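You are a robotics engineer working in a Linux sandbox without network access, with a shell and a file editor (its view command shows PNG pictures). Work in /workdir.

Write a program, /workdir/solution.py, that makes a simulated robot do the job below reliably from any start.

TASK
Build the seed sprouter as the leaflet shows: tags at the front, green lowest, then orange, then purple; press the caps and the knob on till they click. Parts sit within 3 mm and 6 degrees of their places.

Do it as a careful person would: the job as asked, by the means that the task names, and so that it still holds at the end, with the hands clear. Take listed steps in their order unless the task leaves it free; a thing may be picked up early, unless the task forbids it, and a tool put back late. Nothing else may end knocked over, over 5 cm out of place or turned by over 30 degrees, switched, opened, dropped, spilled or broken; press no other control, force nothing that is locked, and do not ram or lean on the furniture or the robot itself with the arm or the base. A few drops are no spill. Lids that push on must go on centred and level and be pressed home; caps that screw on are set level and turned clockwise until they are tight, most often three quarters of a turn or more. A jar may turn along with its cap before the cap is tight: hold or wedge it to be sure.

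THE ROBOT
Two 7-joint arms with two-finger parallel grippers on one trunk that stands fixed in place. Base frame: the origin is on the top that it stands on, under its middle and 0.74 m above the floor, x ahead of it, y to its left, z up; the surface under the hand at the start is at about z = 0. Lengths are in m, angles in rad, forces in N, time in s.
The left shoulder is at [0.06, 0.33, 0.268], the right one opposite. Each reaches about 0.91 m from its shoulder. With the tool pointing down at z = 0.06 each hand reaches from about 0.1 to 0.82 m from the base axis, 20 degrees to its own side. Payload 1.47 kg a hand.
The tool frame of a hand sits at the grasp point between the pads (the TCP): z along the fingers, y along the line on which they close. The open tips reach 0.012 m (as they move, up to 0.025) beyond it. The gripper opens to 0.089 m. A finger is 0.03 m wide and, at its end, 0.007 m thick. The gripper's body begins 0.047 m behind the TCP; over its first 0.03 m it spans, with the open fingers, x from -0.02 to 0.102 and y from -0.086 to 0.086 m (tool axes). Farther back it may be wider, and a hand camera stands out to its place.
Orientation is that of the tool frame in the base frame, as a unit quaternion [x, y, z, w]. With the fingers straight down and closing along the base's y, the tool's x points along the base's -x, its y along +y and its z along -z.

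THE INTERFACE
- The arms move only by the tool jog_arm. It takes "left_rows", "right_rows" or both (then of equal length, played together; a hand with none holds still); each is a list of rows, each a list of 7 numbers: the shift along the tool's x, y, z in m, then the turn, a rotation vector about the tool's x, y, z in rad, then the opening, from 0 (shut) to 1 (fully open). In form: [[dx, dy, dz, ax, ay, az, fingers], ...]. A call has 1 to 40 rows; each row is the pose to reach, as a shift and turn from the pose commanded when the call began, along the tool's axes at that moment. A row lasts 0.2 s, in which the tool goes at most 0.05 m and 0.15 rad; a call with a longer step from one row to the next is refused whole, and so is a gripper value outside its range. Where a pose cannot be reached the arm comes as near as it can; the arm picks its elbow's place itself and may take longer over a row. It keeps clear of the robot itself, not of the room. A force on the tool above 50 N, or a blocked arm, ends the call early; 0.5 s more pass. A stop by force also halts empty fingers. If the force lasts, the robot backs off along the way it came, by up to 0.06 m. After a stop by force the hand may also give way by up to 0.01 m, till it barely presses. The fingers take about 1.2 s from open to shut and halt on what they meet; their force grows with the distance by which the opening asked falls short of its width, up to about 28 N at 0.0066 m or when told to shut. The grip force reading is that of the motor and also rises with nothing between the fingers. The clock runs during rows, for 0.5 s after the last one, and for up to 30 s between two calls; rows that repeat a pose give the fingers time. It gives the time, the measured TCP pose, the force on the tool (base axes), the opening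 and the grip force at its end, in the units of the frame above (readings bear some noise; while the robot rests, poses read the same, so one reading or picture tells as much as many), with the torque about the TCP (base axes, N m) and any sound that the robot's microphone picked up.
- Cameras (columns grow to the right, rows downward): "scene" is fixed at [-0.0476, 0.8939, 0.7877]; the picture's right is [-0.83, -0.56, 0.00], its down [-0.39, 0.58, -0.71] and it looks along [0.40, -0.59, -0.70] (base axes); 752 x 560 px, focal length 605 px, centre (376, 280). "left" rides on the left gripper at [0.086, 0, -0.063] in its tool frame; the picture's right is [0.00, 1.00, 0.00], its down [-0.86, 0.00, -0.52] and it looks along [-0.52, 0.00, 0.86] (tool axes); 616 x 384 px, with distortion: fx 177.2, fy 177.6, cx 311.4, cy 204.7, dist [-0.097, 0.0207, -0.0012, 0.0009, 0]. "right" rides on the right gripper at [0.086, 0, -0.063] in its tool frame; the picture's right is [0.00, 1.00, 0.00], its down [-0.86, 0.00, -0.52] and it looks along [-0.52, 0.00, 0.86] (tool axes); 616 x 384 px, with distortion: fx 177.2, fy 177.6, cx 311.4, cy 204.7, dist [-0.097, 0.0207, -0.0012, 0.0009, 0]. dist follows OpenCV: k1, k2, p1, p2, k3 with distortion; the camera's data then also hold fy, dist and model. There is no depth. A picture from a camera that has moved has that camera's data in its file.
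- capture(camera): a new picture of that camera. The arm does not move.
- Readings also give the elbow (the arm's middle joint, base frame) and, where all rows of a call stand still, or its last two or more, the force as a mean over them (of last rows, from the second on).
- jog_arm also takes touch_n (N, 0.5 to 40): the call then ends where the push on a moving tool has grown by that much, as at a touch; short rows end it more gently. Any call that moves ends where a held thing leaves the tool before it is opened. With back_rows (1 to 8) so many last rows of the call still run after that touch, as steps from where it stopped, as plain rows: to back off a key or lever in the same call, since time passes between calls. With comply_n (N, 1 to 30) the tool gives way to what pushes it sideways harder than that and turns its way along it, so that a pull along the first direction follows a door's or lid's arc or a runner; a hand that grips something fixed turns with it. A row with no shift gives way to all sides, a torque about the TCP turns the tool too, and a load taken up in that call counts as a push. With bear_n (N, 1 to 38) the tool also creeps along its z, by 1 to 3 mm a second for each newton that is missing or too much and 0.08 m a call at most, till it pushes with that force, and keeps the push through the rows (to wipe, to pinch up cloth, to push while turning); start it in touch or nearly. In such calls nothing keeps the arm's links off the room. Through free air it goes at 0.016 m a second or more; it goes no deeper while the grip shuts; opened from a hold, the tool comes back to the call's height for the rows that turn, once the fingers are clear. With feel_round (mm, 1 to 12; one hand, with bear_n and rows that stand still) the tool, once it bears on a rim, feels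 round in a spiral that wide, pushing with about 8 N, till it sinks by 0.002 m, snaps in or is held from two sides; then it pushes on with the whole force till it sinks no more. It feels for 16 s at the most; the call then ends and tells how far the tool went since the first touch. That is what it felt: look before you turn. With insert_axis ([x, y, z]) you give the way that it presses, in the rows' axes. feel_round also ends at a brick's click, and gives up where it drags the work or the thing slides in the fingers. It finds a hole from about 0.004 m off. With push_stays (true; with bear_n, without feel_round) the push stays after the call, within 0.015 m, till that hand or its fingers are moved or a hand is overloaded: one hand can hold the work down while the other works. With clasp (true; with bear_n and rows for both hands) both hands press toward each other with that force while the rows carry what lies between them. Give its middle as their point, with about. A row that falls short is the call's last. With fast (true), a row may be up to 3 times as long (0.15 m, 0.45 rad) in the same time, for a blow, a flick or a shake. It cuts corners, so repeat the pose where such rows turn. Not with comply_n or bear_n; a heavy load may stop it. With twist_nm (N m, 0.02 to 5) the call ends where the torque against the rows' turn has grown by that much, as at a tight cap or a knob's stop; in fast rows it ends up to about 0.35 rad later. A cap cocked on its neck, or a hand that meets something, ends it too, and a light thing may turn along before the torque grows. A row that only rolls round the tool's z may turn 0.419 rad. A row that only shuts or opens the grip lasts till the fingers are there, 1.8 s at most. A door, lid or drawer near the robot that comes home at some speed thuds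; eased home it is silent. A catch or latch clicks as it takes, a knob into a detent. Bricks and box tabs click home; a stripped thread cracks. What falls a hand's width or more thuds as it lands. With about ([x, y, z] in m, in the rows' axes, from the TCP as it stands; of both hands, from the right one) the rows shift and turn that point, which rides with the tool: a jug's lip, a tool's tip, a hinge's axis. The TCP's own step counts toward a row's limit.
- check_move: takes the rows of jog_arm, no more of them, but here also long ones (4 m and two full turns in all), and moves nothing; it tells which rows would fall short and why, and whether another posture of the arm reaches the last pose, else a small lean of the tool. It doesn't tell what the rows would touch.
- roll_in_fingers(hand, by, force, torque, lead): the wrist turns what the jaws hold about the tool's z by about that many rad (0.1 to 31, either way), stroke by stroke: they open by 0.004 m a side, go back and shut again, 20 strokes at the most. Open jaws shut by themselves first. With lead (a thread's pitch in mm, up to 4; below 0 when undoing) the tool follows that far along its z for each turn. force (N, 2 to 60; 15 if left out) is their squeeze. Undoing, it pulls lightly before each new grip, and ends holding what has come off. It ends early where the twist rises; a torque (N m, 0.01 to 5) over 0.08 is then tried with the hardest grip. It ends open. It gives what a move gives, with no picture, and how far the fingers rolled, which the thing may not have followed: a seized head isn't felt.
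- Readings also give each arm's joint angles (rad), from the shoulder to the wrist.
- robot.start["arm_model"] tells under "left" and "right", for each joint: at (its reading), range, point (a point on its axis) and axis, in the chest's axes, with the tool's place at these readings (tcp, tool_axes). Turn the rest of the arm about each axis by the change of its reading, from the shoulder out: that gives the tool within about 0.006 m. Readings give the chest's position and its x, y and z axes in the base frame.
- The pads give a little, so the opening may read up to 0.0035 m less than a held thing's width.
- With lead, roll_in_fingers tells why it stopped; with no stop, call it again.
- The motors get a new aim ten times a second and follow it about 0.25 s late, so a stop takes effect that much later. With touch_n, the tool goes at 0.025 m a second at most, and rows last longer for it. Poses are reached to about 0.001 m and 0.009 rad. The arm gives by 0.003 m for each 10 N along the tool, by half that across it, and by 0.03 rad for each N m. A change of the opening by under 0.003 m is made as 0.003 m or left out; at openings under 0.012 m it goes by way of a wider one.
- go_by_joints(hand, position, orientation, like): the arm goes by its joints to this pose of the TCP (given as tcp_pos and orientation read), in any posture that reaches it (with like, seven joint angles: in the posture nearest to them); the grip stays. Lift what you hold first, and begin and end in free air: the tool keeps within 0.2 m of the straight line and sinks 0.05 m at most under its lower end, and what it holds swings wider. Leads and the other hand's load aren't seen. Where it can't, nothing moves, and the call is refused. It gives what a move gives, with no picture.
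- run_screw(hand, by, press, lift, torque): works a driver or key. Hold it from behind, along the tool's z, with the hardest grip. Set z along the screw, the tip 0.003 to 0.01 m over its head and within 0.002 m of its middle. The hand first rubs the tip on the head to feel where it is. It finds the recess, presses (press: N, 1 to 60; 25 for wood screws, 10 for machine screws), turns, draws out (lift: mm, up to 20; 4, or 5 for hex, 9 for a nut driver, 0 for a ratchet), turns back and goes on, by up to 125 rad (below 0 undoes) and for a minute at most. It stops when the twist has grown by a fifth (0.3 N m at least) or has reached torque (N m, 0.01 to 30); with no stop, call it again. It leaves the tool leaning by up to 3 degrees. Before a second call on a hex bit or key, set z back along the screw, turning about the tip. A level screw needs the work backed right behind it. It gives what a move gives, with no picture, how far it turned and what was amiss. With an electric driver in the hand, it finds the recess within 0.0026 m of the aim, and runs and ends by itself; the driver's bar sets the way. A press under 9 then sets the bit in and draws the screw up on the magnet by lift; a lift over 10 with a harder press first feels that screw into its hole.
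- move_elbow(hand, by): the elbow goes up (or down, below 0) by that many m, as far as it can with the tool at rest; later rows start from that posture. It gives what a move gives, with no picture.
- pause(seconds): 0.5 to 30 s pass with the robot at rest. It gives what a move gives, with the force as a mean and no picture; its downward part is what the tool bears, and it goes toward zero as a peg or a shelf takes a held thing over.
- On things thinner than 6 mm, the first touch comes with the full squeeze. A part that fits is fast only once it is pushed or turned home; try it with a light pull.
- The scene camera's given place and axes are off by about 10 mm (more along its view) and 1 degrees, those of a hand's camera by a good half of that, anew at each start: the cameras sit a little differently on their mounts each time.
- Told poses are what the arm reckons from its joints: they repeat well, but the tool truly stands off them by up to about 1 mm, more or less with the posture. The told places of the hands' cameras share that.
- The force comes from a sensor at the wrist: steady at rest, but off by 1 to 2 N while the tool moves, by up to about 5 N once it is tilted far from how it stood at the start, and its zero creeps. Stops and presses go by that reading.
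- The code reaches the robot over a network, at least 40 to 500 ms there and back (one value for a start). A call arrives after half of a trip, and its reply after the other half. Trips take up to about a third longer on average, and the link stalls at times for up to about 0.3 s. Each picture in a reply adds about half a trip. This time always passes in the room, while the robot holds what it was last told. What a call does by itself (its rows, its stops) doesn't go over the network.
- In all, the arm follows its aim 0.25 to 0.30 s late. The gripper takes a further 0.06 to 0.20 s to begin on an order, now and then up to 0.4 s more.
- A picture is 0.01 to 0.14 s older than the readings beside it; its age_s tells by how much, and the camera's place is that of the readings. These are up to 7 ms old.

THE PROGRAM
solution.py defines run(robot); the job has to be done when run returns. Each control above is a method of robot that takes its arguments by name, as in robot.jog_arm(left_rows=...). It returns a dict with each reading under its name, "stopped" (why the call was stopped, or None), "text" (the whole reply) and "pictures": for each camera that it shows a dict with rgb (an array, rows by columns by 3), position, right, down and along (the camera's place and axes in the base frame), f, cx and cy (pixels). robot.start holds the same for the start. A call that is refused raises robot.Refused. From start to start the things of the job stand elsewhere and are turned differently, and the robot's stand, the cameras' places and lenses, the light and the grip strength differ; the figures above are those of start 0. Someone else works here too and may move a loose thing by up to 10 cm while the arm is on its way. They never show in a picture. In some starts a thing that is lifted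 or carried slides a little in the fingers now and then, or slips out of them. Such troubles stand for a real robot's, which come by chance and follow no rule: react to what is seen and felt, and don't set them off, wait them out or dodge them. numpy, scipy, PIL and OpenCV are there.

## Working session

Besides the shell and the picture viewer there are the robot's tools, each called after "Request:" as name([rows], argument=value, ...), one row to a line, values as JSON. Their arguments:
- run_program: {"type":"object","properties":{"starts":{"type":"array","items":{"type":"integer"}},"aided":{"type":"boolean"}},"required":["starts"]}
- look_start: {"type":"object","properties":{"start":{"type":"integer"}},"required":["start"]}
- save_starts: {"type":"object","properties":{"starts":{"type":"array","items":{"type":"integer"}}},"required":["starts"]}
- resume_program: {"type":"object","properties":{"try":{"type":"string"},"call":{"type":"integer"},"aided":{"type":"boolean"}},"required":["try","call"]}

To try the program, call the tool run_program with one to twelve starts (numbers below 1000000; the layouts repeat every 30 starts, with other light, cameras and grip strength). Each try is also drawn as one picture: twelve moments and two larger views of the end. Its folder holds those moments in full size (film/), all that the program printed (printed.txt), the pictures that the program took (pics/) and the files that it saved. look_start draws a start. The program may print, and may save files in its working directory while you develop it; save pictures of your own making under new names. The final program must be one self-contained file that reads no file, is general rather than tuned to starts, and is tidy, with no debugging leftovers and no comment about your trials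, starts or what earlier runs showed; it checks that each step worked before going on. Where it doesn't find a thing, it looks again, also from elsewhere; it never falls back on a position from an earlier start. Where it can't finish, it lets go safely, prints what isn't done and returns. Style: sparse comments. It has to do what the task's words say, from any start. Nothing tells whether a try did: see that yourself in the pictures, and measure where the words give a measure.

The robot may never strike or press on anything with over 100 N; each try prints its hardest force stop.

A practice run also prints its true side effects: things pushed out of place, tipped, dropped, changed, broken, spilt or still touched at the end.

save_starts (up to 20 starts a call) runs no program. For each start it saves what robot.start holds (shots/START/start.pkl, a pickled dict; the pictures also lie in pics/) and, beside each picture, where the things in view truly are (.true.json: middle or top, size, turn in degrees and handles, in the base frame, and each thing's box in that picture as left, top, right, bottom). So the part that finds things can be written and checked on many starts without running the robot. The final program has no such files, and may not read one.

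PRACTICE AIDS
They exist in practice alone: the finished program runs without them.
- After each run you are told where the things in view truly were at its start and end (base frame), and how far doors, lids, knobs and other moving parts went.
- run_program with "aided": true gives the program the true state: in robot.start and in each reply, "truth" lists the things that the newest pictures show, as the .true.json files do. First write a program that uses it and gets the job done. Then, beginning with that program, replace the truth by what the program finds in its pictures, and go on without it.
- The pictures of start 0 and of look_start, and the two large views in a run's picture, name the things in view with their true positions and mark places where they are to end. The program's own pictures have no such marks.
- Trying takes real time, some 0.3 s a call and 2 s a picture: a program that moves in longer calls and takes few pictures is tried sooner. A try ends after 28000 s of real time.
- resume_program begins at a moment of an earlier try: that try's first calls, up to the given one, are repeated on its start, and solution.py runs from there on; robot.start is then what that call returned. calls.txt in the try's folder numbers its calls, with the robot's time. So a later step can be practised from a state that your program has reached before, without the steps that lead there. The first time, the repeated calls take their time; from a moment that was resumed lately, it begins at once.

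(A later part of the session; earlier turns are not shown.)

```bash
cd /workdir && cat src/20_vision.py src/30_arm.py
```

```text
ON_TABLE = np.array([0.02, 0.02, 1e-6, 1e-6, 1e-6, 0.2])
UNSEEN = 0.35
MOUNT_ERROR = np.array([0.006, 0.006, 0.008, 0.012, 0.012, 0.012])


def ramp(x, zero, one):
    return np.clip((x - zero) / (one - zero), 0, 1)


def colour_maps(image):
    red, green, blue = np.log(image + 8).transpose(2, 0, 1)
    g, b, tint = green - red, blue - red, green - blue
    wood = ramp(g, -0.12, -0.22) * ramp(g, -0.75, -0.6) * ramp(tint, 0.1, 0.22)
    light = image.max(2) / np.median(np.append(image[..., 0][wood > 0.9], 170))
    plain = ramp(g, -0.22, -0.12) * ramp(g, 0.2, 0.1) * ramp(b, -0.55, -0.38)
    maps = {"wood": wood,
            "pale": ramp(g, -0.25, -0.15) * ramp(g, 0.25, 0.15) * ramp(light, 0.35, 0.65),
            "white": plain * ramp(light, 0.85, 1.1),
            "green": ramp(g, -0.15, 0.02) * ramp(tint, 0.3, 0.45),
            "teal": ramp(g, -0.02, 0.08) * ramp(tint, 0.6, 0.45) * ramp(light, 1.05, 0.85),
            "red": ramp(g, -0.7, -0.9) * ramp(b, -0.75, -1.0),
            "purple": ramp(g, -0.3, -0.45) * ramp(tint, 0.1, -0.15),
            "orange": ramp(g, -0.3, -0.4) * ramp(g, -0.95, -0.8) * ramp(tint, 0.4, 0.7)}
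    return {name: np.float32(values) for name, values in maps.items()}


def sample(image, uv, method=cv2.INTER_LINEAR):
    return cv2.remap(image, np.float32(uv), None, method)


def lever(frame, points, gradient):
    """How a measure with this gradient changes when the points move by a twist in frame."""
    g = gradient @ frame[:3, :3]
    return np.c_[g, np.cross(apply(inv(frame), points), g)]


class Shot:
    """A hand camera's picture; free marks the pixels that the robot does not cover."""

    def __init__(self, picture, arm, links):
        self.arm = arm
        self.told = np.eye(4)
        self.told[:3] = np.transpose([picture[k] for k in ("right", "down", "along", "position")])
        self.lens = np.array([[picture["f"], 0, picture["cx"] - 0.5],
                              [0, picture["fy"], picture["cy"] - 0.5], [0, 0, 1]])
        self.dist = np.array(picture["dist"])
        self.image = cv2.GaussianBlur(np.float32(picture["rgb"]), (0, 0), 0.6)
        self.colours = colour_maps(self.image)
        self.free = self.uncovered(arm.hand(arm.pose)[:-2], links)

    def uncovered(self, hand, links):
        rows, columns = self.image.shape[:2]
        uv = np.dstack(np.meshgrid(np.arange(0.5, columns, 2), np.arange(0.5, rows, 2)))
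        rays = cv2.undistortPoints(uv.reshape(-1, 1, 2), self.lens, self.dist)[:, 0]
        rays = np.c_[rays, np.ones(len(rays))]
        rays /= norm(rays, axis=1, keepdims=True)

        def covered(balls, grow):
            centres = apply(inv(self.pose), balls[:, :3])
            limit = np.sqrt(np.maximum((centres ** 2).sum(1) - (balls[:, 3] + grow) ** 2, 0))
            hit = (rays @ centres.T > limit).any(1).reshape(uv.shape[:2])
            return cv2.resize(np.uint8(hit), (columns, rows), interpolation=cv2.INTER_NEAREST)

        fingers = cv2.dilate(covered(hand, 0.012) & (self.image.max(2) < 40), np.ones((5, 5)))
        free = np.float32((fingers | covered(hand, 0.002) | covered(links, -0.005)) == 0)
        free[:3] = free[-45:] = free[:, :3] = free[:, -3:] = 0
        return free

    @property
    def pose(self):
        return self.told @ twist(self.arm.mount)

    @property
    def eye(self):
        return self.pose[:3, 3]

    def project(self, points):
        q = apply(inv(self.pose), points)
        x, y = (np.clip(q[..., k] / np.maximum(q[..., 2], 1e-6), -5, 5) for k in (0, 1))
        k1, k2, p1, p2, k3 = self.dist
        r = x * x + y * y
        scale = 1 + r * (k1 + r * (k2 + r * k3)) + 2 * (p1 * y + p2 * x)
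        bent = np.stack([x * scale + p2 * r, y * scale + p1 * r], -1)
        return bent @ self.lens[:2, :2] + self.lens[:2, 2]

    def outline(self, corners):
        """Points along the silhouette of a convex body, and its direction at each."""
        q = apply(inv(self.pose), corners)
        if q[:, 2].min() < 0.01:
            return np.zeros((2, 0, 3))
        a = corners[cv2.convexHull(np.float32(q[:, :2] / q[:, 2:]), returnPoints=False)[:, 0]]
        b = np.roll(a, -1, axis=0)
        lengths = np.minimum(norm(self.project(b) - self.project(a), axis=1), 160) + 1e-9
        along = np.arange(1.5, lengths.sum(), 3)
        side = np.searchsorted(lengths.cumsum(), along)
        rest = (lengths.cumsum()[side] - along) / lengths[side]
        return b[side] - (b - a)[side] * rest[:, None], (b - a)[side]

    def edges(self, thing, own, others, radius):
        """The thing's edge points in view: gradient and offset (px) to the picture's edges."""
        eye = self.eye
        close = radius <= 3 and norm(thing.middle - eye) < 0.25
        pieces = []
        for figures, depth in ((thing.kind.bodies, 2), (thing.kind.marks * int(close), 1)):
            for corners, contrast in figures:
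                points, ways = self.outline(apply(thing.pose, corners))
                keep = ~own.hide(eye, eye + (points - eye) * depth, -0.6 * MM)
                pieces.append(np.c_[points, ways, np.tile(contrast, (len(points), 1))][keep])
        pieces = np.vstack(pieces + [np.zeros((0, 9))])
        if len(pieces):
            free = sample(self.free, self.project(pieces[None, :, :3]))[0] > 0.99
            pieces = pieces[free & ~others.hide(eye, pieces[:, :3], MM)]
        if not len(pieces):
            return None
        points, ways, contrast = np.hsplit(pieces, 3)
        uv = self.project(points)
        outward = (self.project(points + 1e-3 * ways) - uv)[:, ::-1] * [1, -1]
        outward /= norm(outward, axis=1, keepdims=True) + 1e-12
        steps = np.arange(-radius - 1, radius + 1.01, 0.25)
        profile = sample(self.image, uv[:, None] + steps[:, None] * outward[:, None], cv2.INTER_CUBIC)
        rise = np.einsum("nsc,nc->ns", profile[:, :-4] - profile[:, 4:], contrast)
        before, at, after, steps = rise[:, :-2], rise[:, 1:-1], rise[:, 2:], steps[3:-3]
        merit = at * np.exp(-0.5 * (steps / radius) ** 2) * (at >= np.maximum(before, after)) * (at > 6)
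        best = np.arange(len(points)), merit.argmax(1)
        bend = np.minimum(before - 2 * at + after, -1e-6)[best]
        offset = steps[best[1]] + 0.125 * (before - after)[best] / bend
        gradient = np.transpose([((self.project(points + 1e-5 * e) - uv) * outward).sum(1) / 1e-5
                                 for e in np.eye(3)])
        return points, gradient, np.where(merit[best] > 0, offset, 1e3)


def move_group(group, T):
    for thing in group:
        thing.pose = T @ thing.pose


def adjust(groups, shots, scene, radii, freedom=ON_TABLE, frame=None, arms=()):
    """Fit rigid groups of things, and the camera mounts of arms, to the edges in the shots.

    Returns the share of each group's visible outline that lies on an edge.
    """
    sigma = np.concatenate([freedom] * len(groups) + [MOUNT_ERROR] * len(arms))
    total = np.concatenate([np.zeros(6 * len(groups))] + [arm.mount for arm in arms])
    for radius in radii:
        frames = [shift(*g[0].middle) if frame is None else frame for g in groups]
        rows = [np.zeros((0, len(sigma) + 2))]
        for k, thing in [(k, thing) for k, group in enumerate(groups) for thing in group]:
            others = Boxes([t for t in {*scene, *groups[k]} if t is not thing])
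            own = Boxes([t for t in groups[k] if len(t.kind.bodies + t.kind.marks) > 1])
            for shot in shots:
                found = shot.edges(thing, own, others, radius)
                if found:
                    points, gradient, offset = found
                    block = np.zeros((len(points), len(sigma) // 6, 6))
                    block[:, k] = lever(frames[k], points, gradient)
                    if shot.arm in arms:
                        block[:, len(groups) + arms.index(shot.arm)] = -lever(shot.pose, points, gradient)
                    rows.append(np.c_[block.reshape(len(points), -1), offset, np.full(len(points), k)])
        rows = np.vstack(rows)
        J, offset, owner = rows[:, :-2], rows[:, -2], rows[:, -1]
        step = np.zeros(len(sigma))
        for scale in radius * np.array([0.8, 0.5, 0.35, 0.25, 0.25]):
            weight = (offset < 100) / (1 + ((J @ step - offset) / scale) ** 2)
            step = np.linalg.solve(J.T * weight @ J + np.diag(sigma ** -2.0),
                                   J.T @ (weight * offset) - total / sigma ** 2)
        total += step
        for group, F, v in zip(groups, frames, step.reshape(-1, 6)):
            move_group(group, F @ twist(v) @ inv(F))
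        for arm, v in zip(arms, step.reshape(-1, 6)[len(groups):]):
            arm.mount = arm.mount + v
    agrees = abs(J @ step - offset) < 1.0
    return [agrees[owner == k].sum() / ((owner == k).sum() + 2) for k in range(len(groups))]


def blend(shots, weights, colour, points):
    values = [sample(shot.colours[colour], shot.project(points)) for shot in shots]
    return (np.einsum("s...,s...", weights, values) + 1e-3 * UNSEEN) / (np.sum(weights, 0) + 1e-3)


def steepness(shot, points, facing=EZ):
    way = shot.eye - points
    cosine = np.maximum(way @ facing / norm(way, axis=-1), 0)
    return sample(shot.free, shot.project(points)) * cosine ** 6


def coverage(shots, boxes, colour, points, facing=EZ):
    """How much of these points is seen in that colour."""
    weights = [steepness(s, points[None], facing) * ~boxes.hide(s.eye, points, -0.6 * MM)
               for s in shots]
    return blend(shots, weights, colour, points[None]).mean()


def paint_of(group):
    """Colours and where they are to be seen; small parts stand out against the table."""
    group = group if group[0].kind is RACK else group[:1]
    paint = [(colour, apply(t.pose, points)) for t in group for colour, points in t.kind.paint]
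    if len(paint) == 1:
        around = group[0].middle + dots(range(-60, 61, 3), range(-60, 61, 3), [0])
        paint.append(("wood", around[abs(Boxes(group).distance(around) - 5 * MM) < 3 * MM]))
    return [(colour, np.vstack([p for c, p in paint if c == colour])) for colour in dict(paint)]


class Chart:
    """Shots laid onto level planes around a point and blended, steep views counting most."""

    def __init__(self, shots, boxes, middle, reach, cell):
        self.shots, self.cell, self.layers = shots, cell, {}
        xs, ys = (np.arange(m - r, m + r, cell) for m, r in zip(middle, reach))
        self.grid = np.stack(np.meshgrid(xs, ys, [0.0], indexing="ij"), -1)[:, :, 0]
        coarse = self.grid[2::4, 2::4] + 0.01 * EZ
        self.open = [cv2.resize(np.float32(~boxes.hide(s.eye, coarse.reshape(-1, 3), 0))
                                .reshape(coarse.shape[:2]), (len(ys), len(xs))) for s in shots]

    def layer(self, colour, z):
        if (colour, z) not in self.layers:
            points = self.grid + z * EZ
            weights = [steepness(s, points) * seen for s, seen in zip(self.shots, self.open)]
            self.layers[colour, z] = np.float32(blend(self.shots, weights, colour, points))
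        return self.layers[colour, z]

    def match(self, colour, points):
        n = int(abs(points[:, :2]).max() / self.cell) + 1
        cells, levels = np.int32(np.round(points[:, :2] / self.cell)) + n, points[:, 2].round(2)
        score = 0
        for level in np.unique(levels):
            kernel = np.zeros((2 * n + 1, 2 * n + 1), np.float32)
            np.add.at(kernel, tuple(cells[levels == level].T), 1 / len(points))
            layer = self.layer(colour, points[levels == level, 2].mean().round(3))
            score = score + cv2.filter2D(layer, -1, kernel, borderType=cv2.BORDER_CONSTANT)
        return score

    def peaks(self, group, count):
        """The level moves that bring a group onto the places which look most like it."""
        home, paint = shift(*-group[0].middle[:2]), paint_of(group)
        step, span = {CAP: (30, 180), KNOB: (1, 1), RACK: (4, 360),
                      LEAFLET: (4, 360)}.get(group[0].kind, (6, 90))
        turns = [turn(EZ * yaw * DEG) @ home for yaw in range(0, span, step)]
        scores = np.array([np.prod([self.match(c, apply(T, p)) for c, p in paint], 0) for T in turns])
        best, found = scores.max(0), []
        for _ in range(count):
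            i, j = np.unravel_index(best.argmax(), best.shape)
            if best[i, j] > 0.05:
                found.append(shift(*self.grid[i, j]) @ turns[scores[:, i, j].argmax()])
            best[norm(self.grid - self.grid[i, j], axis=2) < max(group[0].kind.radius, 0.018)] = 0
        return found


UPPER_ARM = np.array([0.0525, 0, 0.293])
FOREARM = np.array([-0.0775, 0, 0.3425])
WRIST_TO_TCP = np.array([-0.076, 0, 0.2468])
HALF_TURN = np.diag([-1.0, -1.0, 1.0])
LOWEST = np.array([-2.6, -1.9, -1.6, 0.55, -1.9, -0.6, -2.95])
HIGHEST = np.array([2.6, 1.9, 1.6, 3.05, 1.9, 2.6, 2.95])
DOWN = turn(EX * PI)
TIP = 0.025
FULL_OPENING = 0.0888
POLE = Thing(Kind("pole", [box(-150, 52, -52, 52, 0, 70), box(-150, 72, -32, 32, 60, 103),
                           box(-150, 20, -30, 30, 103, 900)]), np.eye(4))


class Trouble(Exception):
    """A step did not go as planned."""


class Blocked(Trouble):
    """An arm cannot get to where it should."""


class Lost(Trouble):
    """A thing cannot be found."""


class Dropped(Trouble):
    """The fingers no longer hold their part."""


def about_z(a):
    c, s, o = np.cos(a), np.sin(a), np.zeros_like(a)
    return np.stack([c, -s, o, s, c, o, o, o, o + 1], -1).reshape(np.shape(a) + (3, 3))


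def about_y(a):
    c, s, o = np.cos(a), np.sin(a), np.zeros_like(a)
    return np.stack([c, o, s, o, o + 1, o, -s, o, c], -1).reshape(np.shape(a) + (3, 3))


def hand_balls(opening):
    """Spheres (x, y, z, radius) that fill the gripper, in the tool frame."""
    w = opening / MM / 2
    half = [(x, w + 3.5, z, 3.5) for x in (-11.5, -4, 4, 11.5) for z in (21.5, 15, 9)]
    half += [(x, w + 6, z, 6) for x in (-9, 0, 9) for z in (3, -5, -13)]
    half += [(x, w + 9, -22, 10) for x in (-8, 8)]
    half += [(0, 22 + w, -38, 16), (0, 40 + 0.65 * w, -56, 18)]
    half += [(x, 26, z, 25) for x in (-15, 15) for z in (-74, -110, -145)]
    balls = half + [(x, -y, z, r) for x, y, z, r in half] + [(60, 0, -98, 12), (88, 0, -72, 20)]
    return np.array(balls) * MM


def moved(T, balls):
    return np.c_[apply(T, balls[:, :3]), balls[:, 3]]


def ball_gap(A, B):
    return (norm(A[:, None, :3] - B[None, :, :3], axis=2) - A[:, None, 3] - B[None, :, 3]).min()


def line(A, B, step=0.04, swing=0.13):
    v = untwist(inv(A) @ B)
    n = int(max(norm(v[:3]) / step, norm(v[3:]) / swing)) + 1
    return [A @ twist(v * k / n) for k in range(1, n + 1)]


class Arm:
    def __init__(self, robot, side):
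        self.robot, self.side = robot, side
        model = robot.start["arm_model"][side]
        self.shoulder = np.add(robot.start["chest position"], model["point"][0])
        self.outward = np.sign(self.shoulder[1])
        self.signs = np.where(np.arange(7) % 2, 1, np.sign(model["axis"][0][2]))
        self.column = np.array([[*self.shoulder[:2], z, 0.062] for z in np.arange(0, 0.3, 0.04)])
        self.mount = np.zeros(6)
        self.held = self.hold = None
        self.read(robot.start)
        self.aim, self.opening = self.pose, self.width

    def read(self, reply):
        self.q = np.array(reply[self.side + "_joint angles"])
        self.pose = self.forward(self.q)[0]
        self.pose[:3, 3] = reply[self.side + "_tcp_pos"]
        self.width = reply[self.side + "_gripper_width"]
        self.force = np.array(reply[self.side + "_wrist_force"])
        if self.held:
            self.held.pose = self.pose @ self.hold

    def forward(self, q):
        """The tool pose, and spheres around the links from the shoulder out."""
        q = q * self.signs
        upper = about_z(q[0]) @ about_y(q[1]) @ about_z(q[2])
        fore = upper @ about_y(q[3])
        hand = fore @ about_z(q[4]) @ about_y(q[5])
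        elbow = self.shoulder + upper @ UPPER_ARM
        wrist = elbow + fore @ FOREARM
        T = shift(*(wrist + hand @ WRIST_TO_TCP))
        T[:3, :3] = hand @ about_z(q[6]) @ HALF_TURN
        balls = [[*(self.shoulder + upper[:, 2] * z), 0.085] for z in (0, 0.1, 0.2)]
        balls += [[*elbow, 0.085]]
        balls += [[*(wrist - fore[:, 2] * z), 0.07] for z in (0.27, 0.18, 0.09, 0)]
        balls += [[*(T[:3, 3] - T[:3, 2] * z), 0.05] for z in (0.26, 0.19)]
        return T, np.array(balls)

    def posture(self, T):
        """The most relaxed joint angles for a tool pose and their cost, or None."""
        q7 = np.linspace(LOWEST[6], HIGHEST[6], 237)
        hand = T[:3, :3] @ HALF_TURN @ about_z(-q7)
        v = (self.shoulder - T[:3, 3]) @ hand + WRIST_TO_TCP
        a, b = norm(UPPER_ARM), norm(FOREARM)
        straight = np.arctan2(*UPPER_ARM[::2]) - np.arctan2(*FOREARM[::2])
        found = []
        with np.errstate(invalid="ignore"):
            q4 = straight + np.arccos(((v * v).sum(1) - a * a - b * b) / (2 * a * b))
            u = -FOREARM - about_y(-q4) @ UPPER_ARM
            bend = np.arccos(u[:, 2] / np.hypot(v[:, 0], v[:, 2]))
            for way in (1, -1):
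                q6 = wrap(np.arctan2(-v[:, 0], v[:, 2]) + way * bend)
                w = np.einsum("nij,nj->ni", about_y(q6), v)
                q5 = wrap(np.arctan2(0, u[:, 0]) - np.arctan2(w[:, 1], w[:, 0]))
                R = hand @ about_y(-q6) @ about_z(-q5) @ about_y(-q4)
                for s in (1, -1):
                    found.append(np.c_[np.arctan2(s * R[:, 1, 2], s * R[:, 0, 2]),
                                       s * np.arccos(R[:, 2, 2]),
                                       np.arctan2(s * R[:, 2, 1], -s * R[:, 2, 0]), q4, q5, q6, q7])
        Q = np.vstack(found)
        # With the upper arm upright, joints 1 and 3 share an axis.
        share = Q[:, 2] * (abs(Q[:, 1]) < 0.06)
        Q[:, 0], Q[:, 2] = wrap(Q[:, 0] + share), Q[:, 2] - share
        Q[:, 1] *= np.cos(share)
        Q = Q[((Q >= LOWEST) & (Q <= HIGHEST)).all(1)]
        if not len(Q):
            return None
        cost = (0.5 * Q[:, 2] ** 2 + 8 * (np.sin(Q[:, 1]) * np.sin(Q[:, 2])) ** 2
                + 0.15 * Q[:, 4] ** 2 + 2 * np.maximum(abs(Q[:, 6]) - 2.2, 0) ** 2
                + 3 * np.maximum(1.1 - Q[:, 3], 0) ** 2 + 10 * np.maximum(Q[:, 3] - 2.8, 0) ** 2)
        return Q[cost.argmin()] * self.signs, cost.min()

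    @property
    def load(self):
        return apply(self.hold, self.held.kind.points) if self.held else None

    def hand(self, T, opening=None):
        return moved(T, hand_balls(max(self.width, self.opening) if opening is None else opening))

    def balls(self, q):
        T, links = self.forward(q)
        return np.vstack([links, self.hand(T)])

    def jog(self, poses, **options):
        """Play tool poses as rows, keeping track of the pose that is commanded."""
        for first in range(0, len(poses), 40):
            part = poses[first:first + 40]
            fingers = min(self.opening / FULL_OPENING, 1.0)
            rows = [untwist(inv(self.aim) @ T).tolist() + [float(fingers)] for T in part]
            reply = self.robot.jog_arm(**{self.side + "_rows": rows}, **options)
            self.read(reply)
            if reply["stopped"]:
                way = [T for A, B in zip([self.aim] + part, part) for T in line(A, B, 0.3 * MM, 0.01)]
                self.aim = min(way, key=lambda T: np.dot(gap(T, self.pose), (1, 0.1)))
            else:
                self.aim = part[-1]
            error = untwist(inv(self.aim) @ self.pose)
            if norm(self.force) < 3 and not reply["stopped"]:
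                astray = norm(error[:3]) > 1.5 * MM or norm(error[3:]) > 0.015
                self.aim = self.aim @ twist(error * (1 if astray else 0.2))
            if self.held and self.opening == 0 and self.width < 1.2 * MM:
                raise Dropped("the %s left the fingers" % self.held.kind.name)
            if reply["stopped"]:
                break
        return reply

    def follow(self, poses):
        reply = self.jog(poses)
        distance, angle = gap(self.pose, poses[-1])
        if reply["stopped"] or distance > 6 * MM or angle > 0.04:
            self.aim = self.pose
            raise Blocked("the %s arm did not arrive (%s)" % (self.side, reply["stopped"]))

    def move(self, *stops, step=0.04):
        self.follow([T for A, B in zip((self.aim,) + stops, stops) for T in line(A, B, step)])

    def feel(self, T, force, step=2 * MM):
        """Go slowly toward T until the push has grown by force."""
        return self.jog(line(self.aim, T, step), touch_n=force)

    def grip(self, opening):
        self.opening = opening
        return self.jog([self.aim])
```

```bash
cd /workdir && cat src/40_motion.py src/50_finding.py
```

```text
def tool_down(x, y, z, camera_side):
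    return flat(x, y, z, camera_side) @ DOWN


class Room:
    """What stands on the table, and how the arms get around it."""

    def __init__(self, robot):
        self.robot = robot
        self.arms = [Arm(robot, "left"), Arm(robot, "right")]
        self.things = []

    def other(self, arm):
        return self.arms[arm is self.arms[0]]

    def obstacles(self, *ignored, extra=()):
        skip = ignored + tuple(arm.held for arm in self.arms)
        return Boxes([t for t in self.things if t not in skip] + [POLE, *extra])

    def clearance(self, arm, q, boxes, T=None, opening=None, load=None):
        """Least room around an arm and its load, leaving out the other arm's moving links."""
        reached, links = arm.forward(q)
        T = reached if T is None else T
        hand = arm.hand(T, opening)
        if load is not None:
            hand = np.vstack([hand, np.c_[apply(T, load), np.zeros(len(load))]])
        balls = np.vstack([links[3:], hand])
        room = np.minimum(boxes.distance(balls[:, :3]), balls[:, 2]) - balls[:, 3]
        own = np.vstack([arm.column, links[:3] - [0, 0, 0, 0.02]])
        return min(room.min(), ball_gap(hand, own) - 0.015,
                   ball_gap(balls, self.other(arm).column) - 0.02)

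    def route(self, arm, goal):
        """Joint angles along a clear way to goal, lifted at its ends as far as needed."""
        end = arm.posture(goal)
        if end is None:
            raise Blocked("the %s arm cannot reach that far" % arm.side)
        boxes, load = self.obstacles(), arm.load
        rooms = [self.clearance(arm, q, boxes, load=load) for q in (arm.q, end[0])]
        ends = np.array([arm.pose[:3, 3], goal[:3, 3]])

        def clear(q, margin):
            away = norm(arm.forward(q)[0][:3, 3] - ends, axis=1)
            need = min(margin, *(np.array(rooms) - 4 * MM + 4 * margin * away))
            return self.clearance(arm, q, boxes, load=load) >= need

        def above(T, z, pull):
            inward = np.r_[(arm.shoulder - T[:3, 3])[:2], 0]
            inward *= 1 - 0.4 / norm(inward)
            for share in np.linspace(pull, 1, 6):
                found = arm.posture(shift(*inward * share) @ raised(T, max(z - T[2, 3], 0)))
                if found and found[1] < end[1] + 1.5:
                    return [found[0]]
            return []

        lifts = [(z, pull) for pull in (0, 1) for z in (0.14, 0.2, 0.26, 0.32, 0.38)]
        for margin, lift in product((0.03, 0.012), [None] + lifts):
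            stops = [q for T in (arm.pose, goal) if lift and (lift[1] or T[2, 3] < lift[0])
                     for q in above(T, *lift)]
            stops = [arm.q] + stops + [end[0]]
            way = []
            for a, b in zip(stops, stops[1:]):
                length = gap(arm.forward(a)[0], arm.forward(b)[0])[0]
                n = int(max(abs(b - a).max() / 0.12, length / 0.03)) + 1
                way += list(np.linspace(a, b, n + 1)[1:])
            if all(clear(q, margin) for q in way):
                return way
        raise Blocked("no clear way for the %s arm" % arm.side)

    def make_way(self, arm, postures):
        """Swing the other arm aside if it stands near these postures of arm."""
        other = self.other(arm)
        swept = np.vstack([arm.balls(q) for q in postures])
        best, choice = ball_gap(swept, other.balls(other.q)[3:]), None
        for bearing in np.array([0, 25, 45, 65, 85]) * DEG * other.outward:
            if best > (0.09 if choice is None else 0.16):
                break
            x, y = other.shoulder[:2] + 0.38 * np.array([np.cos(bearing), np.sin(bearing)])
            roll = np.clip(other.q[6] * other.signs[6], -2, 2)
            T = tool_down(x, y, 0.34, bearing - roll)
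            room = ball_gap(swept, other.balls(other.posture(T)[0])[3:])
            if room > best + 0.01:
                best, choice = room, T
        if choice is not None:
            self.drive(other, self.route(other, choice), choice)

    def drive(self, arm, way, goal):
        stops = [arm.forward(q)[0] for q in way[:-1]] + [goal]
        arm.follow([T for A, B in zip([arm.aim] + stops, stops) for T in line(A, B, 0.045, 0.14)])
        if norm(arm.forward(arm.q)[1][3] - arm.forward(way[-1])[1][3]) > 0.06:
            try:
                arm.read(self.robot.go_by_joints(
                    hand=arm.side, position=goal[:3, 3].tolist(), like=way[-1].tolist(),
                    orientation=Rotation.from_matrix(goal[:3, :3]).as_quat().tolist()))
                arm.aim = arm.pose
            except self.robot.Refused:
                pass

    def travel(self, arm, goal, then=()):
        """Go to goal; then names tool poses that are to follow from there."""
        way = self.route(arm, goal)
        later = [found[0] for found in map(arm.posture, then) if found]
        self.make_way(arm, way[::-2] + later)
        self.drive(arm, way, goal)


CAMERA = np.array([0.086, 0, -0.063])
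TABLE = (0.52, 0.0), (0.6, 0.95)
OVERVIEWS = [(0.4, 0.48, -65), (0.55, 0.3, 0), (0.24, 0.06, 30), (0.58, 0.06, -160)]
KIT = [LEAFLET, BASIN, LID] + [SIEVE] * 3 + [TRAY] * 3 + [RACK, KNOB] + [CAP] * 3


def lying(kind):
    return shift(-kind.height / 2, 0, kind.halves[0, 0]) @ turn(EY * PI / 2)


def unpacked(kind):
    """A thing as it comes, with all that stands in it."""
    group = [Thing(kind, lying(kind) if kind is CAP else np.eye(4))]
    if kind is RACK:
        group += [Thing(DIVIDER, shift(0, y * MM, 6 * MM)) for y in SLOTS]
        group += [Thing(tag, shift(-0.087, y * MM, 6 * MM)) for tag, y in zip(TAGS, SLOTS)]
    for thing in group:
        thing.base = group[0]
    return group


def all_turns(T):
    """Downward tool orientations all round, those like T first."""
    return [tool_down(0, 0, 0, yaw_of(T) + k * PI / 4) for k in (0, 1, -1, 2, -2, 3, -3, 4)]


def table_outline(chart):
    wood = cv2.erode(np.uint8(chart.layer("wood", 0.0) > 0.8), np.ones((3, 3)))
    labels = cv2.connectedComponents(wood)[1]
    top = labels == 1 + np.bincount(labels.ravel())[1:].argmax()
    return cv2.convexHull(np.float32(chart.grid[top][:, :2]))


class Finder(Room):
    """Keeps the room's things where the hand cameras see them."""

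    def shoot(self, arm, reply=None):
        picture = (reply or self.robot.capture(camera=arm.side))["pictures"][arm.side]
        other = self.other(arm)
        return Shot(picture, arm, np.vstack([arm.forward(arm.q)[1], arm.column,
                                             other.balls(other.q), other.column]))

    @property
    def basin(self):
        return next(t for t in self.things if t.kind is BASIN)

    def group(self, thing):
        return [t for t in self.things if t.base is thing.base]

    def rest(self, group):
        return [t for t in self.things if t not in group] + [POLE]

    def face(self, thing, shots, scene):
        """Turn a square part's front to where it is seen; returns how plain that was."""
        colour, on, beside, facing = thing.kind.front
        poses = [thing.pose @ turn(EZ * k * PI / 2) for k in range(4)]
        boxes = Boxes(scene + [thing] * (thing.kind is BASIN))
        seen = [coverage(shots, boxes, colour, apply(T, on), T[:3, :3] @ facing)
                * (1 - coverage(shots, boxes, colour, apply(T, beside), T[:3, :3] @ facing)) for T in poses]
        thing.pose = poses[np.argmax(seen)]
        return max(seen) - sorted(seen)[-2]

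    def rate(self, group, shots, scene, radii=(6, 3, 2)):
        """Fit a group that stands on the table; 0 unless its edges and colours are there."""
        support = adjust([group], shots, scene, radii)[0]
        paint = [coverage(shots, Boxes(scene), *entry) for entry in paint_of(group)]
        return support * np.mean(paint) * (support > 0.55 and sorted(paint)[-2] > 0.42)

    def search(self, group, chart, moves):
        """Put a group on the best of these places, if it is seen at any."""
        scene = self.rest(group)
        trials = []
        for T in moves:
            if Boxes(scene).distance(apply(T, [group[0].middle]) * [1, 1, 0])[0] < 3 * MM:
                continue
            for yaw in (0, 30 * DEG, -30 * DEG)[:3 if group[0].kind in (TRAY, CAP) else 1]:
                about = shift(*group[0].middle)
                trial = [Thing(t.kind, T @ about @ turn(EZ * yaw) @ inv(about) @ t.pose) for t in group]
                if trial[0].kind.front and len(trial) == 1:
                    adjust([trial], chart.shots, scene, (8, 4))
                    self.face(trial[0], chart.shots, scene)
                trials.append((self.rate(trial, chart.shots, scene), trial))
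                if trials[-1][0]:
                    break
        quality, trial = max(trials, key=lambda entry: entry[0], default=(0, []))
        for thing, found in zip(group, trial if quality else []):
            thing.pose = found.pose
        return quality

    def viewpoint(self, arm, point, turns, heights, angles=(9, 20, 32, 45)):
        """The first free tool pose whose camera sees point from that high and that far aside."""
        boxes = self.obstacles()
        for height, angle, T in product(heights, angles, turns):
            sight = CAMERA + height * np.array([-np.tan(angle * DEG), 0, 1])
            T = shift(*(point - apply(T, sight))) @ T
            found = arm.posture(T)
            if (found and found[1] < 2.5 and self.clearance(arm, found[0], boxes, load=arm.load) > 0.02
                    and not boxes.hide(apply(T, CAMERA), point[None] + 0.03 * EZ, 0)[0]):
                return T
        return None

    def overlook(self, x, y):
        """A picture of that part of the table from high above, if an arm gets there."""
        point = np.array([x, y, 0.02])
        for arm in sorted(self.arms, key=lambda arm: norm(arm.shoulder - point)):
            T = self.viewpoint(arm, point, all_turns(arm.pose), [0.37], (15, 28, 40, 50))
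            if T is not None:
                with suppress(Blocked):
                    self.travel(arm, T)
                    return self.shoot(arm)
        return None

    def look_around(self, groups, hints):
        """Search for groups at the hinted places and then all over; returns those not found."""
        grid = [(x, y * way) for x, way in ((0.2, 1), (0.47, -1), (0.75, 1)) for y in (-0.6, -0.2, 0.2, 0.6)]
        for place in hints + grid:
            shot = groups and self.overlook(*place)
            if shot:
                chart = Chart([shot], Boxes(self.rest(sum(groups, []))), place, (0.33, 0.33), 4 * MM)
                groups = [g for g in groups if not self.enter(g, chart, chart.peaks(g, 6))]
        return groups

    def enter(self, group, chart, moves):
        found = self.search(group, chart, moves)
        if found:
            self.things += [t for t in group if t not in self.things]
        return found

    def overview(self):
        shots = [self.shoot(arm, self.robot.start) for arm in self.arms]
        for arm in self.arms:
            arm.move(raised(arm.aim, max(0.34 - arm.aim[2, 3], 0)))
        for arm in self.arms:
            views = [tool_down(x, y * arm.outward, 0.33, side * DEG * arm.outward) for x, y, side in OVERVIEWS]
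            for T in sorted(views, key=lambda T: -arm.posture(T)[0][6] * np.sign(arm.q[6])):
                self.travel(arm, T)
                shots.append(self.shoot(arm))
        return shots

    def take_stock(self, shots):
        """Enter what the overview shows; returns the groups it misses and places to try."""
        chart = Chart(shots, Boxes([POLE]), *TABLE, 5 * MM)
        plain = [Thing(kind, T) for kind in (BASIN, LID, SIEVE)
                 for T in chart.peaks(unpacked(kind), KIT.count(kind))]
        adjust([[t] for t in plain], shots, plain + [POLE], (8, 6, 4, 3, 2, 2), arms=self.arms)
        missing, hints = [], []
        for kind in dict.fromkeys(KIT):
            if kind in (LEAFLET, BASIN, RACK):
                chart = Chart(shots, self.obstacles(), *TABLE, (8 if kind is LEAFLET else 4) * MM)
            moves = chart.peaks(unpacked(kind), 2 * KIT.count(kind) + 2)
            groups = [unpacked(kind) for _ in range(KIT.count(kind))]
            groups = [g for g in groups if not self.enter(g, chart, moves)]
            places = [T[:2, 3] for T in moves if self.obstacles().distance(T[None, :3, 3])[0] > 0.01]
            missing, hints = missing + groups, hints + places[:2 * len(groups)]
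        return missing, hints

    def study_basin(self, shots):
        """Look at the basin from all sides, for its label and the cameras' exact mounts."""
        basin, close = self.basin, []
        for arm in self.arms:
            views = [self.viewpoint(arm, basin.middle, [basin.pose @ tool_down(0, 0, 0, k * PI / 2)],
                                    (0.19, 0.24, 0.3), (33, 24)) for k in range(4)]
            views = [T for T in views if T is not None]
            for T in sorted(views, key=lambda T: -arm.posture(T)[0][6] * np.sign(arm.q[6])):
                with suppress(Blocked):
                    self.travel(arm, T)
                    close.append(self.shoot(arm))
        plain = [[t] for t in self.things if t.kind in (BASIN, LID, SIEVE)]
        adjust(plain, shots + close, self.rest([]), (6, 3, 2, 2), arms=self.arms)
        self.face(basin, shots + close, self.rest([basin]))

    def survey(self):
        shots = self.overview()
        missing = self.look_around(*self.take_stock(shots))
        if missing:
            raise Trouble("not found: " + ", ".join(g[0].kind.name for g in missing))
        self.study_basin(shots)
        self.table = table_outline(Chart(shots, self.obstacles(), *TABLE, 0.01))

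    def shown_by(self, thing):
        """The members by which a thing's group is recognised."""
        group = self.group(thing)
        return [t for t in group if t.kind in (BASIN, TRAY, LID)][::-1] or group

    def locate(self, arm, thing, turns, angles=(9, 20, 32, 45)):
        """Measure a thing from close above, searching for it if it is no longer there."""
        group, shown = self.group(thing), self.shown_by(thing)
        thing = thing if thing.base.kind is RACK else shown[0]
        arm.opening = arm.opening if arm.held else FULL_OPENING
        for _ in range(4):
            near = 0.2 if thing.kind.radius > 0.03 else 0.15
            heights = near, near + 0.05, near + 0.12
            T = self.viewpoint(arm, thing.middle, turns, heights, angles)
            if T is None:
                T = self.viewpoint(arm, thing.middle, all_turns(turns[0]), heights, angles)
            if T is None:
                raise Blocked("no view of the " + thing.kind.name)
            self.travel(arm, T)
            shot = self.shoot(arm)
            trial = [Thing(t.kind, t.pose) for t in shown]
            seen = self.rate(trial, [shot], self.rest(group), (7, 4, 2, 2))
            if not seen:
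                self.things = self.rest(group)[:-1]
                lost = self.look_around([trial], [thing.middle[:2]])
                self.things = self.rest(trial)[:-1] + group
                if lost:
                    raise Lost("the %s is nowhere to be seen" % thing.kind.name)
            move_group(group, trial[0].pose @ inv(shown[0].pose))
            if seen:
                return shot
        raise Trouble("the %s cannot be made out" % thing.kind.name)
```

```bash
cd /workdir && cat src/60_planning.py src/70_task.py
```

```text
Grip = namedtuple("Grip", "width slack depth spots")
Plan = namedtuple("Plan", "cost arm hold width goal")
NO_PLAN = Plan(np.inf, None, None, None, None)
ALL_ROUND = [(0, 0, yaw) for yaw in range(0, 180, 30)]
GRIPS = {TRAY: Grip(3, 19, 18, [(0, 56.5, 0), (56.5, 0, 90), (-56.5, 0, 90)]),
         SIEVE: Grip(3, 19, 16, [(0, 0, 90), (0, -24, 90), (0, 24, 90)]),
         DIVIDER: Grip(3, 13, 11, [(-20, 0, 0), (20, 0, 0)]),
         LID: Grip(10, 18, 12.5, ALL_ROUND),
         KNOB: Grip(24, 14, 14, ALL_ROUND),
         CAP: Grip(14.6, 11, 12, ALL_ROUND),
         **{tag: Grip(3, 13, 11, [(0, 0, 0)]) for tag in TAGS}}
TILTS = np.radians([0, 20, -20, 35, -35])
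RELEASE = 7 * MM


def upright(pose):
    return pose[2, 2] > 0.9


def pinch(frame, tilt):
    """Tool pose with the fingertips at a frame's origin; a tilted finger uses its lower corner."""
    return frame @ DOWN @ turn(EY * tilt) @ shift(6.6 * MM * np.sign(tilt), 0, -TIP)


def grasps(kind, pose):
    """Tool poses that take a part, each with the width between the fingers and a price."""
    grip = GRIPS[kind]
    if upright(pose):
        for tilt, (x, y, yaw), side in product(TILTS, grip.spots, (0, PI)):
            z = kind.height - (grip.depth - 7.3 * abs(np.sin(tilt))) * MM
            price = 4 * abs(tilt) + 0.5 * (kind is SIEVE and y != 0)
            yield pinch(pose @ flat(x * MM, y * MM, z, yaw * DEG + side), tilt), grip.width * MM, price
        return
    mouth = np.arctan2(-pose[1, 2], -pose[0, 2])
    yield pinch(flat(*apply(pose, 15 * MM * EZ), mouth), 58 * DEG), grip.width * MM, 0
    x, y, z = apply(pose, EZ * kind.height / 2)
    for tilt, quarter in product(TILTS, range(4)):
        frame = flat(x, y, z - (4.8 - 6 * abs(np.sin(tilt))) * MM, mouth + quarter * PI / 2)
        yield pinch(frame, tilt), (grip.width * MM, kind.height)[quarter % 2], 2 * abs(tilt) + quarter % 2


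def alike(kind, pose):
    folds = min(kind.folds, 12)
    return [pose @ turn(EZ * 2 * PI * k / folds) for k in range(folds)]


class Planner(Finder):
    """Chooses the arm, the grasp and, where one grasp will not do, a place to set a part down."""

    def effort(self, arm, T, opening, boxes):
        """The price of working at a tool pose and of rising from it."""
        if T[2, 2] > -0.45:
            return np.inf
        cost = 0
        for rise in (0, 0.03, 0.07):
            found = arm.posture(raised(T, rise))
            if not found or self.clearance(arm, found[0], boxes, raised(T, rise), opening) < 0.3 * MM:
                return np.inf
            cost = max(cost, found[1])
        hand = arm.hand(T, opening)
        crowding = sum(max(0.1 - ball_gap(hand, a.column), 0) for a in self.arms)
        return cost + 8 * crowding + 1.5 * max(-T[1, 3] * arm.outward, 0)

    def takes(self, thing, pose, extra=(), enough=np.inf):
        """Ways to take the thing at pose, cheapest first."""
        boxes = self.obstacles(thing)
        apart = self.obstacles(*self.group(thing), extra=extra)
        found = []
        for (T, width, price), arm in product(grasps(thing.kind, pose), self.arms):
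            opening = width + GRIPS[thing.kind].slack * MM
            hand = arm.hand(T, opening)
            room = (apart.distance(hand[:, :3]) - hand[:, 3]).min()
            if room > 4 * MM and len(found) < enough:
                cost = price + 50 * max(0.02 - room, 0) + self.effort(arm, T, opening, boxes)
                if cost < np.inf:
                    found.append(Plan(cost, arm, inv(T) @ pose, width, None))
        return sorted(found, key=lambda plan: plan.cost)

    def direct(self, thing, takes, goals):
        boxes, best = self.obstacles(thing), NO_PLAN
        for take, goal in product(takes, goals):
            if take.cost < best.cost - 0.1:
                cost = take.cost + self.effort(take.arm, goal @ inv(take.hold), take.width + RELEASE, boxes)
                if cost < best.cost:
                    best = take._replace(cost=cost, goal=goal)
        return best

    def free_spots(self, thing):
        """Empty places on the table, those that are roomy and handy for both arms first."""
        spots = dots(range(200, 701, 25), range(-600, 601, 25), [0])
        edge = np.array([cv2.pointPolygonTest(self.table, (x, y), True) for x, y, _ in spots])
        reach = np.array([norm((spots - arm.shoulder)[:, :2], axis=1) for arm in self.arms])
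        room = np.min([self.obstacles(thing).distance(spots), edge - 0.06, reach.min(0) - 0.2], 0)
        room -= thing.kind.radius
        merit = np.minimum(room, 0.08) - 0.1 * reach.max(0) - 0.2 * np.maximum(reach.min(0) - 0.5, 0)
        chosen = []
        for k in np.argsort(-merit):
            if room[k] > 0.015 and all(norm(spots[k] - spot) > 0.07 for spot in chosen):
                chosen.append(spots[k])
        return chosen[:16]

    def detour(self, thing, takes, attitude, goals):
        """A plan to set the thing down in that attitude, where it can be taken on to goals.

        Without goals, it is to be stood up on the same spot afterwards.
        """
        best, grown = NO_PLAN, [Thing(SPROUTER, self.basin.pose)]
        for rank, spot in enumerate(self.free_spots(thing)):
            poses = [flat(*spot, k * PI / 6) @ attitude for k in range(12)]
            round_part = thing.kind.folds > 4 and upright(attitude)
            for stops in [poses] if round_part else [[pose] for pose in poses]:
                first = self.direct(thing, takes[:8], stops)
                if first.cost < best.cost:
                    second = self.direct(thing, self.takes(thing, first.goal, grown, 12),
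                                         goals or alike(thing.kind, shift(*spot)))
                    if first.cost + second.cost < best.cost:
                        best = first._replace(cost=first.cost + second.cost)
            if takes and best.cost < takes[0].cost + 0.8 + 0.2 * rank:
                break
        return best

    def plan(self, thing, seat, aside=False):
        """The next transfer of a thing toward its seat, and whether it ends there."""
        takes, goals = self.takes(thing, thing.pose), alike(thing.kind, seat)
        if upright(thing.pose):
            plan = NO_PLAN if aside else self.direct(thing, takes, goals)
            if plan.cost < np.inf:
                return plan, True
            plan = self.detour(thing, takes, np.eye(4), goals)
        else:
            plan = self.detour(thing, [t for t in takes if t.hold[2, 2] < -0.8], np.eye(4), goals)
            if plan.cost > 3:
                turned = self.detour(thing, takes, lying(thing.kind), None)
                plan = turned if turned.cost < plan.cost - 1.5 else plan
        if plan.cost == np.inf:
            raise Blocked("no way to take the " + thing.kind.name)
        return plan, False


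FIRST_FLOOR = 0.039
STOREY = 0.035
IN_HAND = np.array([4 * MM, 0.5 * MM, 4 * MM, 0.005, 0.1, 0.005])
PROBES = [(0, 0)] + [(r * np.cos(a), r * np.sin(a)) for r, n in ((1.3 * MM, 6), (2.6 * MM, 10))
                     for a in np.arange(n) * 2 * PI / n]


def steps():
    """Each part and its seat in the basin's frame, in the leaflet's order."""
    for level, tag in enumerate(TAGS):
        floor = FIRST_FLOOR + level * STOREY
        yield TRAY, shift(z=floor)
        yield SIEVE, shift(z=floor + 0.004)
        yield CAP, shift(0.026, 0.026, floor + 0.007)
        yield tag, shift(0, -0.078, floor + 0.010)
        yield DIVIDER, shift(z=floor + 0.010)
    yield LID, shift(z=floor + STOREY)
    yield KNOB, shift(z=floor + STOREY + 0.010)


class Builder(Planner):
    def find_mouth(self, cap, shot):
        """Turn a lying cap end for end if the end that faces the camera belies its pose."""
        ends = [apply(cap.pose, circles([1, 2.5], z)) for z in (0, 24)]
        near = int(norm(ends[1][0] - shot.eye) < norm(ends[0][0] - shot.eye))
        red = sample(shot.image, shot.project(np.array([ends[near], ends[near] * 0 + cap.middle])))[..., 0]
        self.note("mouth", red.mean(1))
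        if (red[0].mean() < 0.33 * red[1].mean()) != (near == 0):
            cap.pose = cap.pose @ shift(z=CAP.height) @ turn(EX * PI)
        cap.checked = True

    def inspect(self, arm, thing, tool):
        level = tool_down(0, 0, 0, yaw_of(tool))
        if upright(thing.pose):
            shot = self.locate(arm, thing, [level, tool])
            if thing.kind.front:
                self.face(thing, [shot], self.rest([thing]))
        else:
            self.find_mouth(thing, self.locate(arm, thing, [level, level @ turn(EZ * PI)], (38, 48, 28)))

    def check_hold(self, arm, shot):
        thing = arm.held
        frame = arm.pose @ shift(z=0.018)
        trial = Thing(thing.kind, thing.pose)
        support = adjust([[trial]], [shot], [], (6, 3, 2), IN_HAND, frame)[0]
        self.note("hold", support, untwist(inv(frame) @ trial.pose @ inv(thing.pose) @ frame) / MM)

    def take(self, thing, plan):
        arm, hold, tool = plan.arm, plan.hold, thing.pose @ inv(plan.hold)
        arm.opening = plan.width + GRIPS[thing.kind].slack * MM
        self.travel(arm, raised(tool, 0.03), [tool])
        if arm.feel(tool, 6, 4 * MM)["stopped"] and gap(arm.pose, tool)[0] > 3 * MM:
            raise Trouble("the fingers met something above the " + thing.kind.name)
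        arm.grip(0)
        if abs(arm.width - plan.width) > 1.5 * MM:
            raise Trouble("the fingers missed the " + thing.kind.name)
        error = untwist(inv(arm.pose) @ tool)
        arm.held, arm.hold, thing.base = thing, twist(error * [1, 0, 1, 0, 1, 0]) @ hold, thing
        arm.move(raised(tool, 0.015), raised(tool, 0.06), step=0.012)

    def let_go(self, arm):
        arm.held = None
        arm.grip(arm.width + RELEASE)
        arm.move(raised(arm.aim, 0.02), raised(arm.aim, 0.06), step=0.015)

    def set_down(self, arm, goal):
        tool = goal @ inv(arm.hold)
        self.travel(arm, raised(tool, 0.05), [tool])
        self.check_hold(arm, self.shoot(arm))
        arm.move(raised(tool, 0.01))
        arm.feel(raised(tool, -3 * MM), 2, 1.2 * MM)
        thing = arm.held
        self.let_go(arm)
        thing.pose = goal

    def insert(self, arm, seat):
        thing, basin = arm.held, self.basin
        tool = basin.pose @ seat @ inv(arm.hold)
        self.check_hold(arm, self.locate(arm, basin, [tool], (3, 12, 24, 36)))
        goal = basin.pose @ seat
        top = max(t.pose[2, 3] + t.kind.height for t in self.group(basin))
        tool = goal @ inv(arm.hold)
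        self.travel(arm, raised(tool, top + 0.008 - goal[2, 3]), [tool])
        self.check_hold(arm, self.shoot(arm))
        for x, y in PROBES[:7]:
            T = shift(x, y) @ tool
            if x or y:
                arm.move(raised(arm.aim, 3 * MM), raised(T, arm.aim[2, 3] + 3 * MM - T[2, 3]))
            arm.feel(raised(T, -6 * MM), 5)
            short = thing.pose[2, 3] - goal[2, 3]
            self.note("short", short / MM)
            if short < 5 * MM:
                break
        if thing.kind in (CAP, KNOB):
            arm.jog([arm.aim] * 15, bear_n=25)
            self.note("pressed", (thing.pose[2, 3] - goal[2, 3]) / MM)
        self.let_go(arm)
        thing.pose, thing.base = goal, basin
        self.things.sort(key=lambda t: t is thing)
        self.shoot(arm)

    def transfer(self, thing, seat, aside=False):
        """Carry a thing one stage on its way; True once it is in its seat."""
        if not upright(thing.pose) and not thing.checked:
            arm = min(self.arms, key=lambda arm: abs(norm(arm.shoulder - thing.middle) - 0.48))
            self.inspect(arm, thing, next(grasps(thing.kind, thing.pose))[0])
        plan, last = self.plan(thing, self.basin.pose @ seat, aside)
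        self.note("plan", thing.kind.name, plan.arm.side, plan.cost, last, plan.goal[:3, 3])
        before = thing.pose
        self.inspect(plan.arm, thing, before @ inv(plan.hold))
        distance, angle = gap(before, thing.pose)
        self.note("seen", distance / MM, angle)
        if distance > 6 * MM or angle > 0.15:
            return False
        self.take(thing, plan)
        if last:
            self.insert(plan.arm, inv(self.basin.pose) @ plan.goal)
        else:
            self.set_down(plan.arm, plan.goal)
        return last

    def lay_out(self):
        """Stand the caps up, and get them and the knob out of the growing sprouter's way."""
        grown, seats = [Thing(SPROUTER, self.basin.pose)], dict(steps())
        for thing in [t for t in self.things if t.kind in (CAP, KNOB)]:
            for _ in range(6):
                if upright(thing.pose) and any(t.cost < 1.3 for t in self.takes(thing, thing.pose, grown, 12)):
                    break
                self.transfer(thing, seats[thing.kind], aside=True)

    def fetch(self, kind, seat):
        loose = [t for t in self.things if t.kind is kind and t.base is not self.basin]
        thing = min(loose, key=lambda t: norm(t.middle - self.basin.middle) - upright(t.pose))
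        for _ in range(8):
            if self.transfer(thing, seat):
                return
        raise Trouble("the %s could not be brought to its seat" % kind.name)

    def build(self):
        self.survey()
        self.lay_out()
        for kind, seat in steps():
            self.fetch(kind, seat)


def run(robot):
    Builder(robot).build()
```

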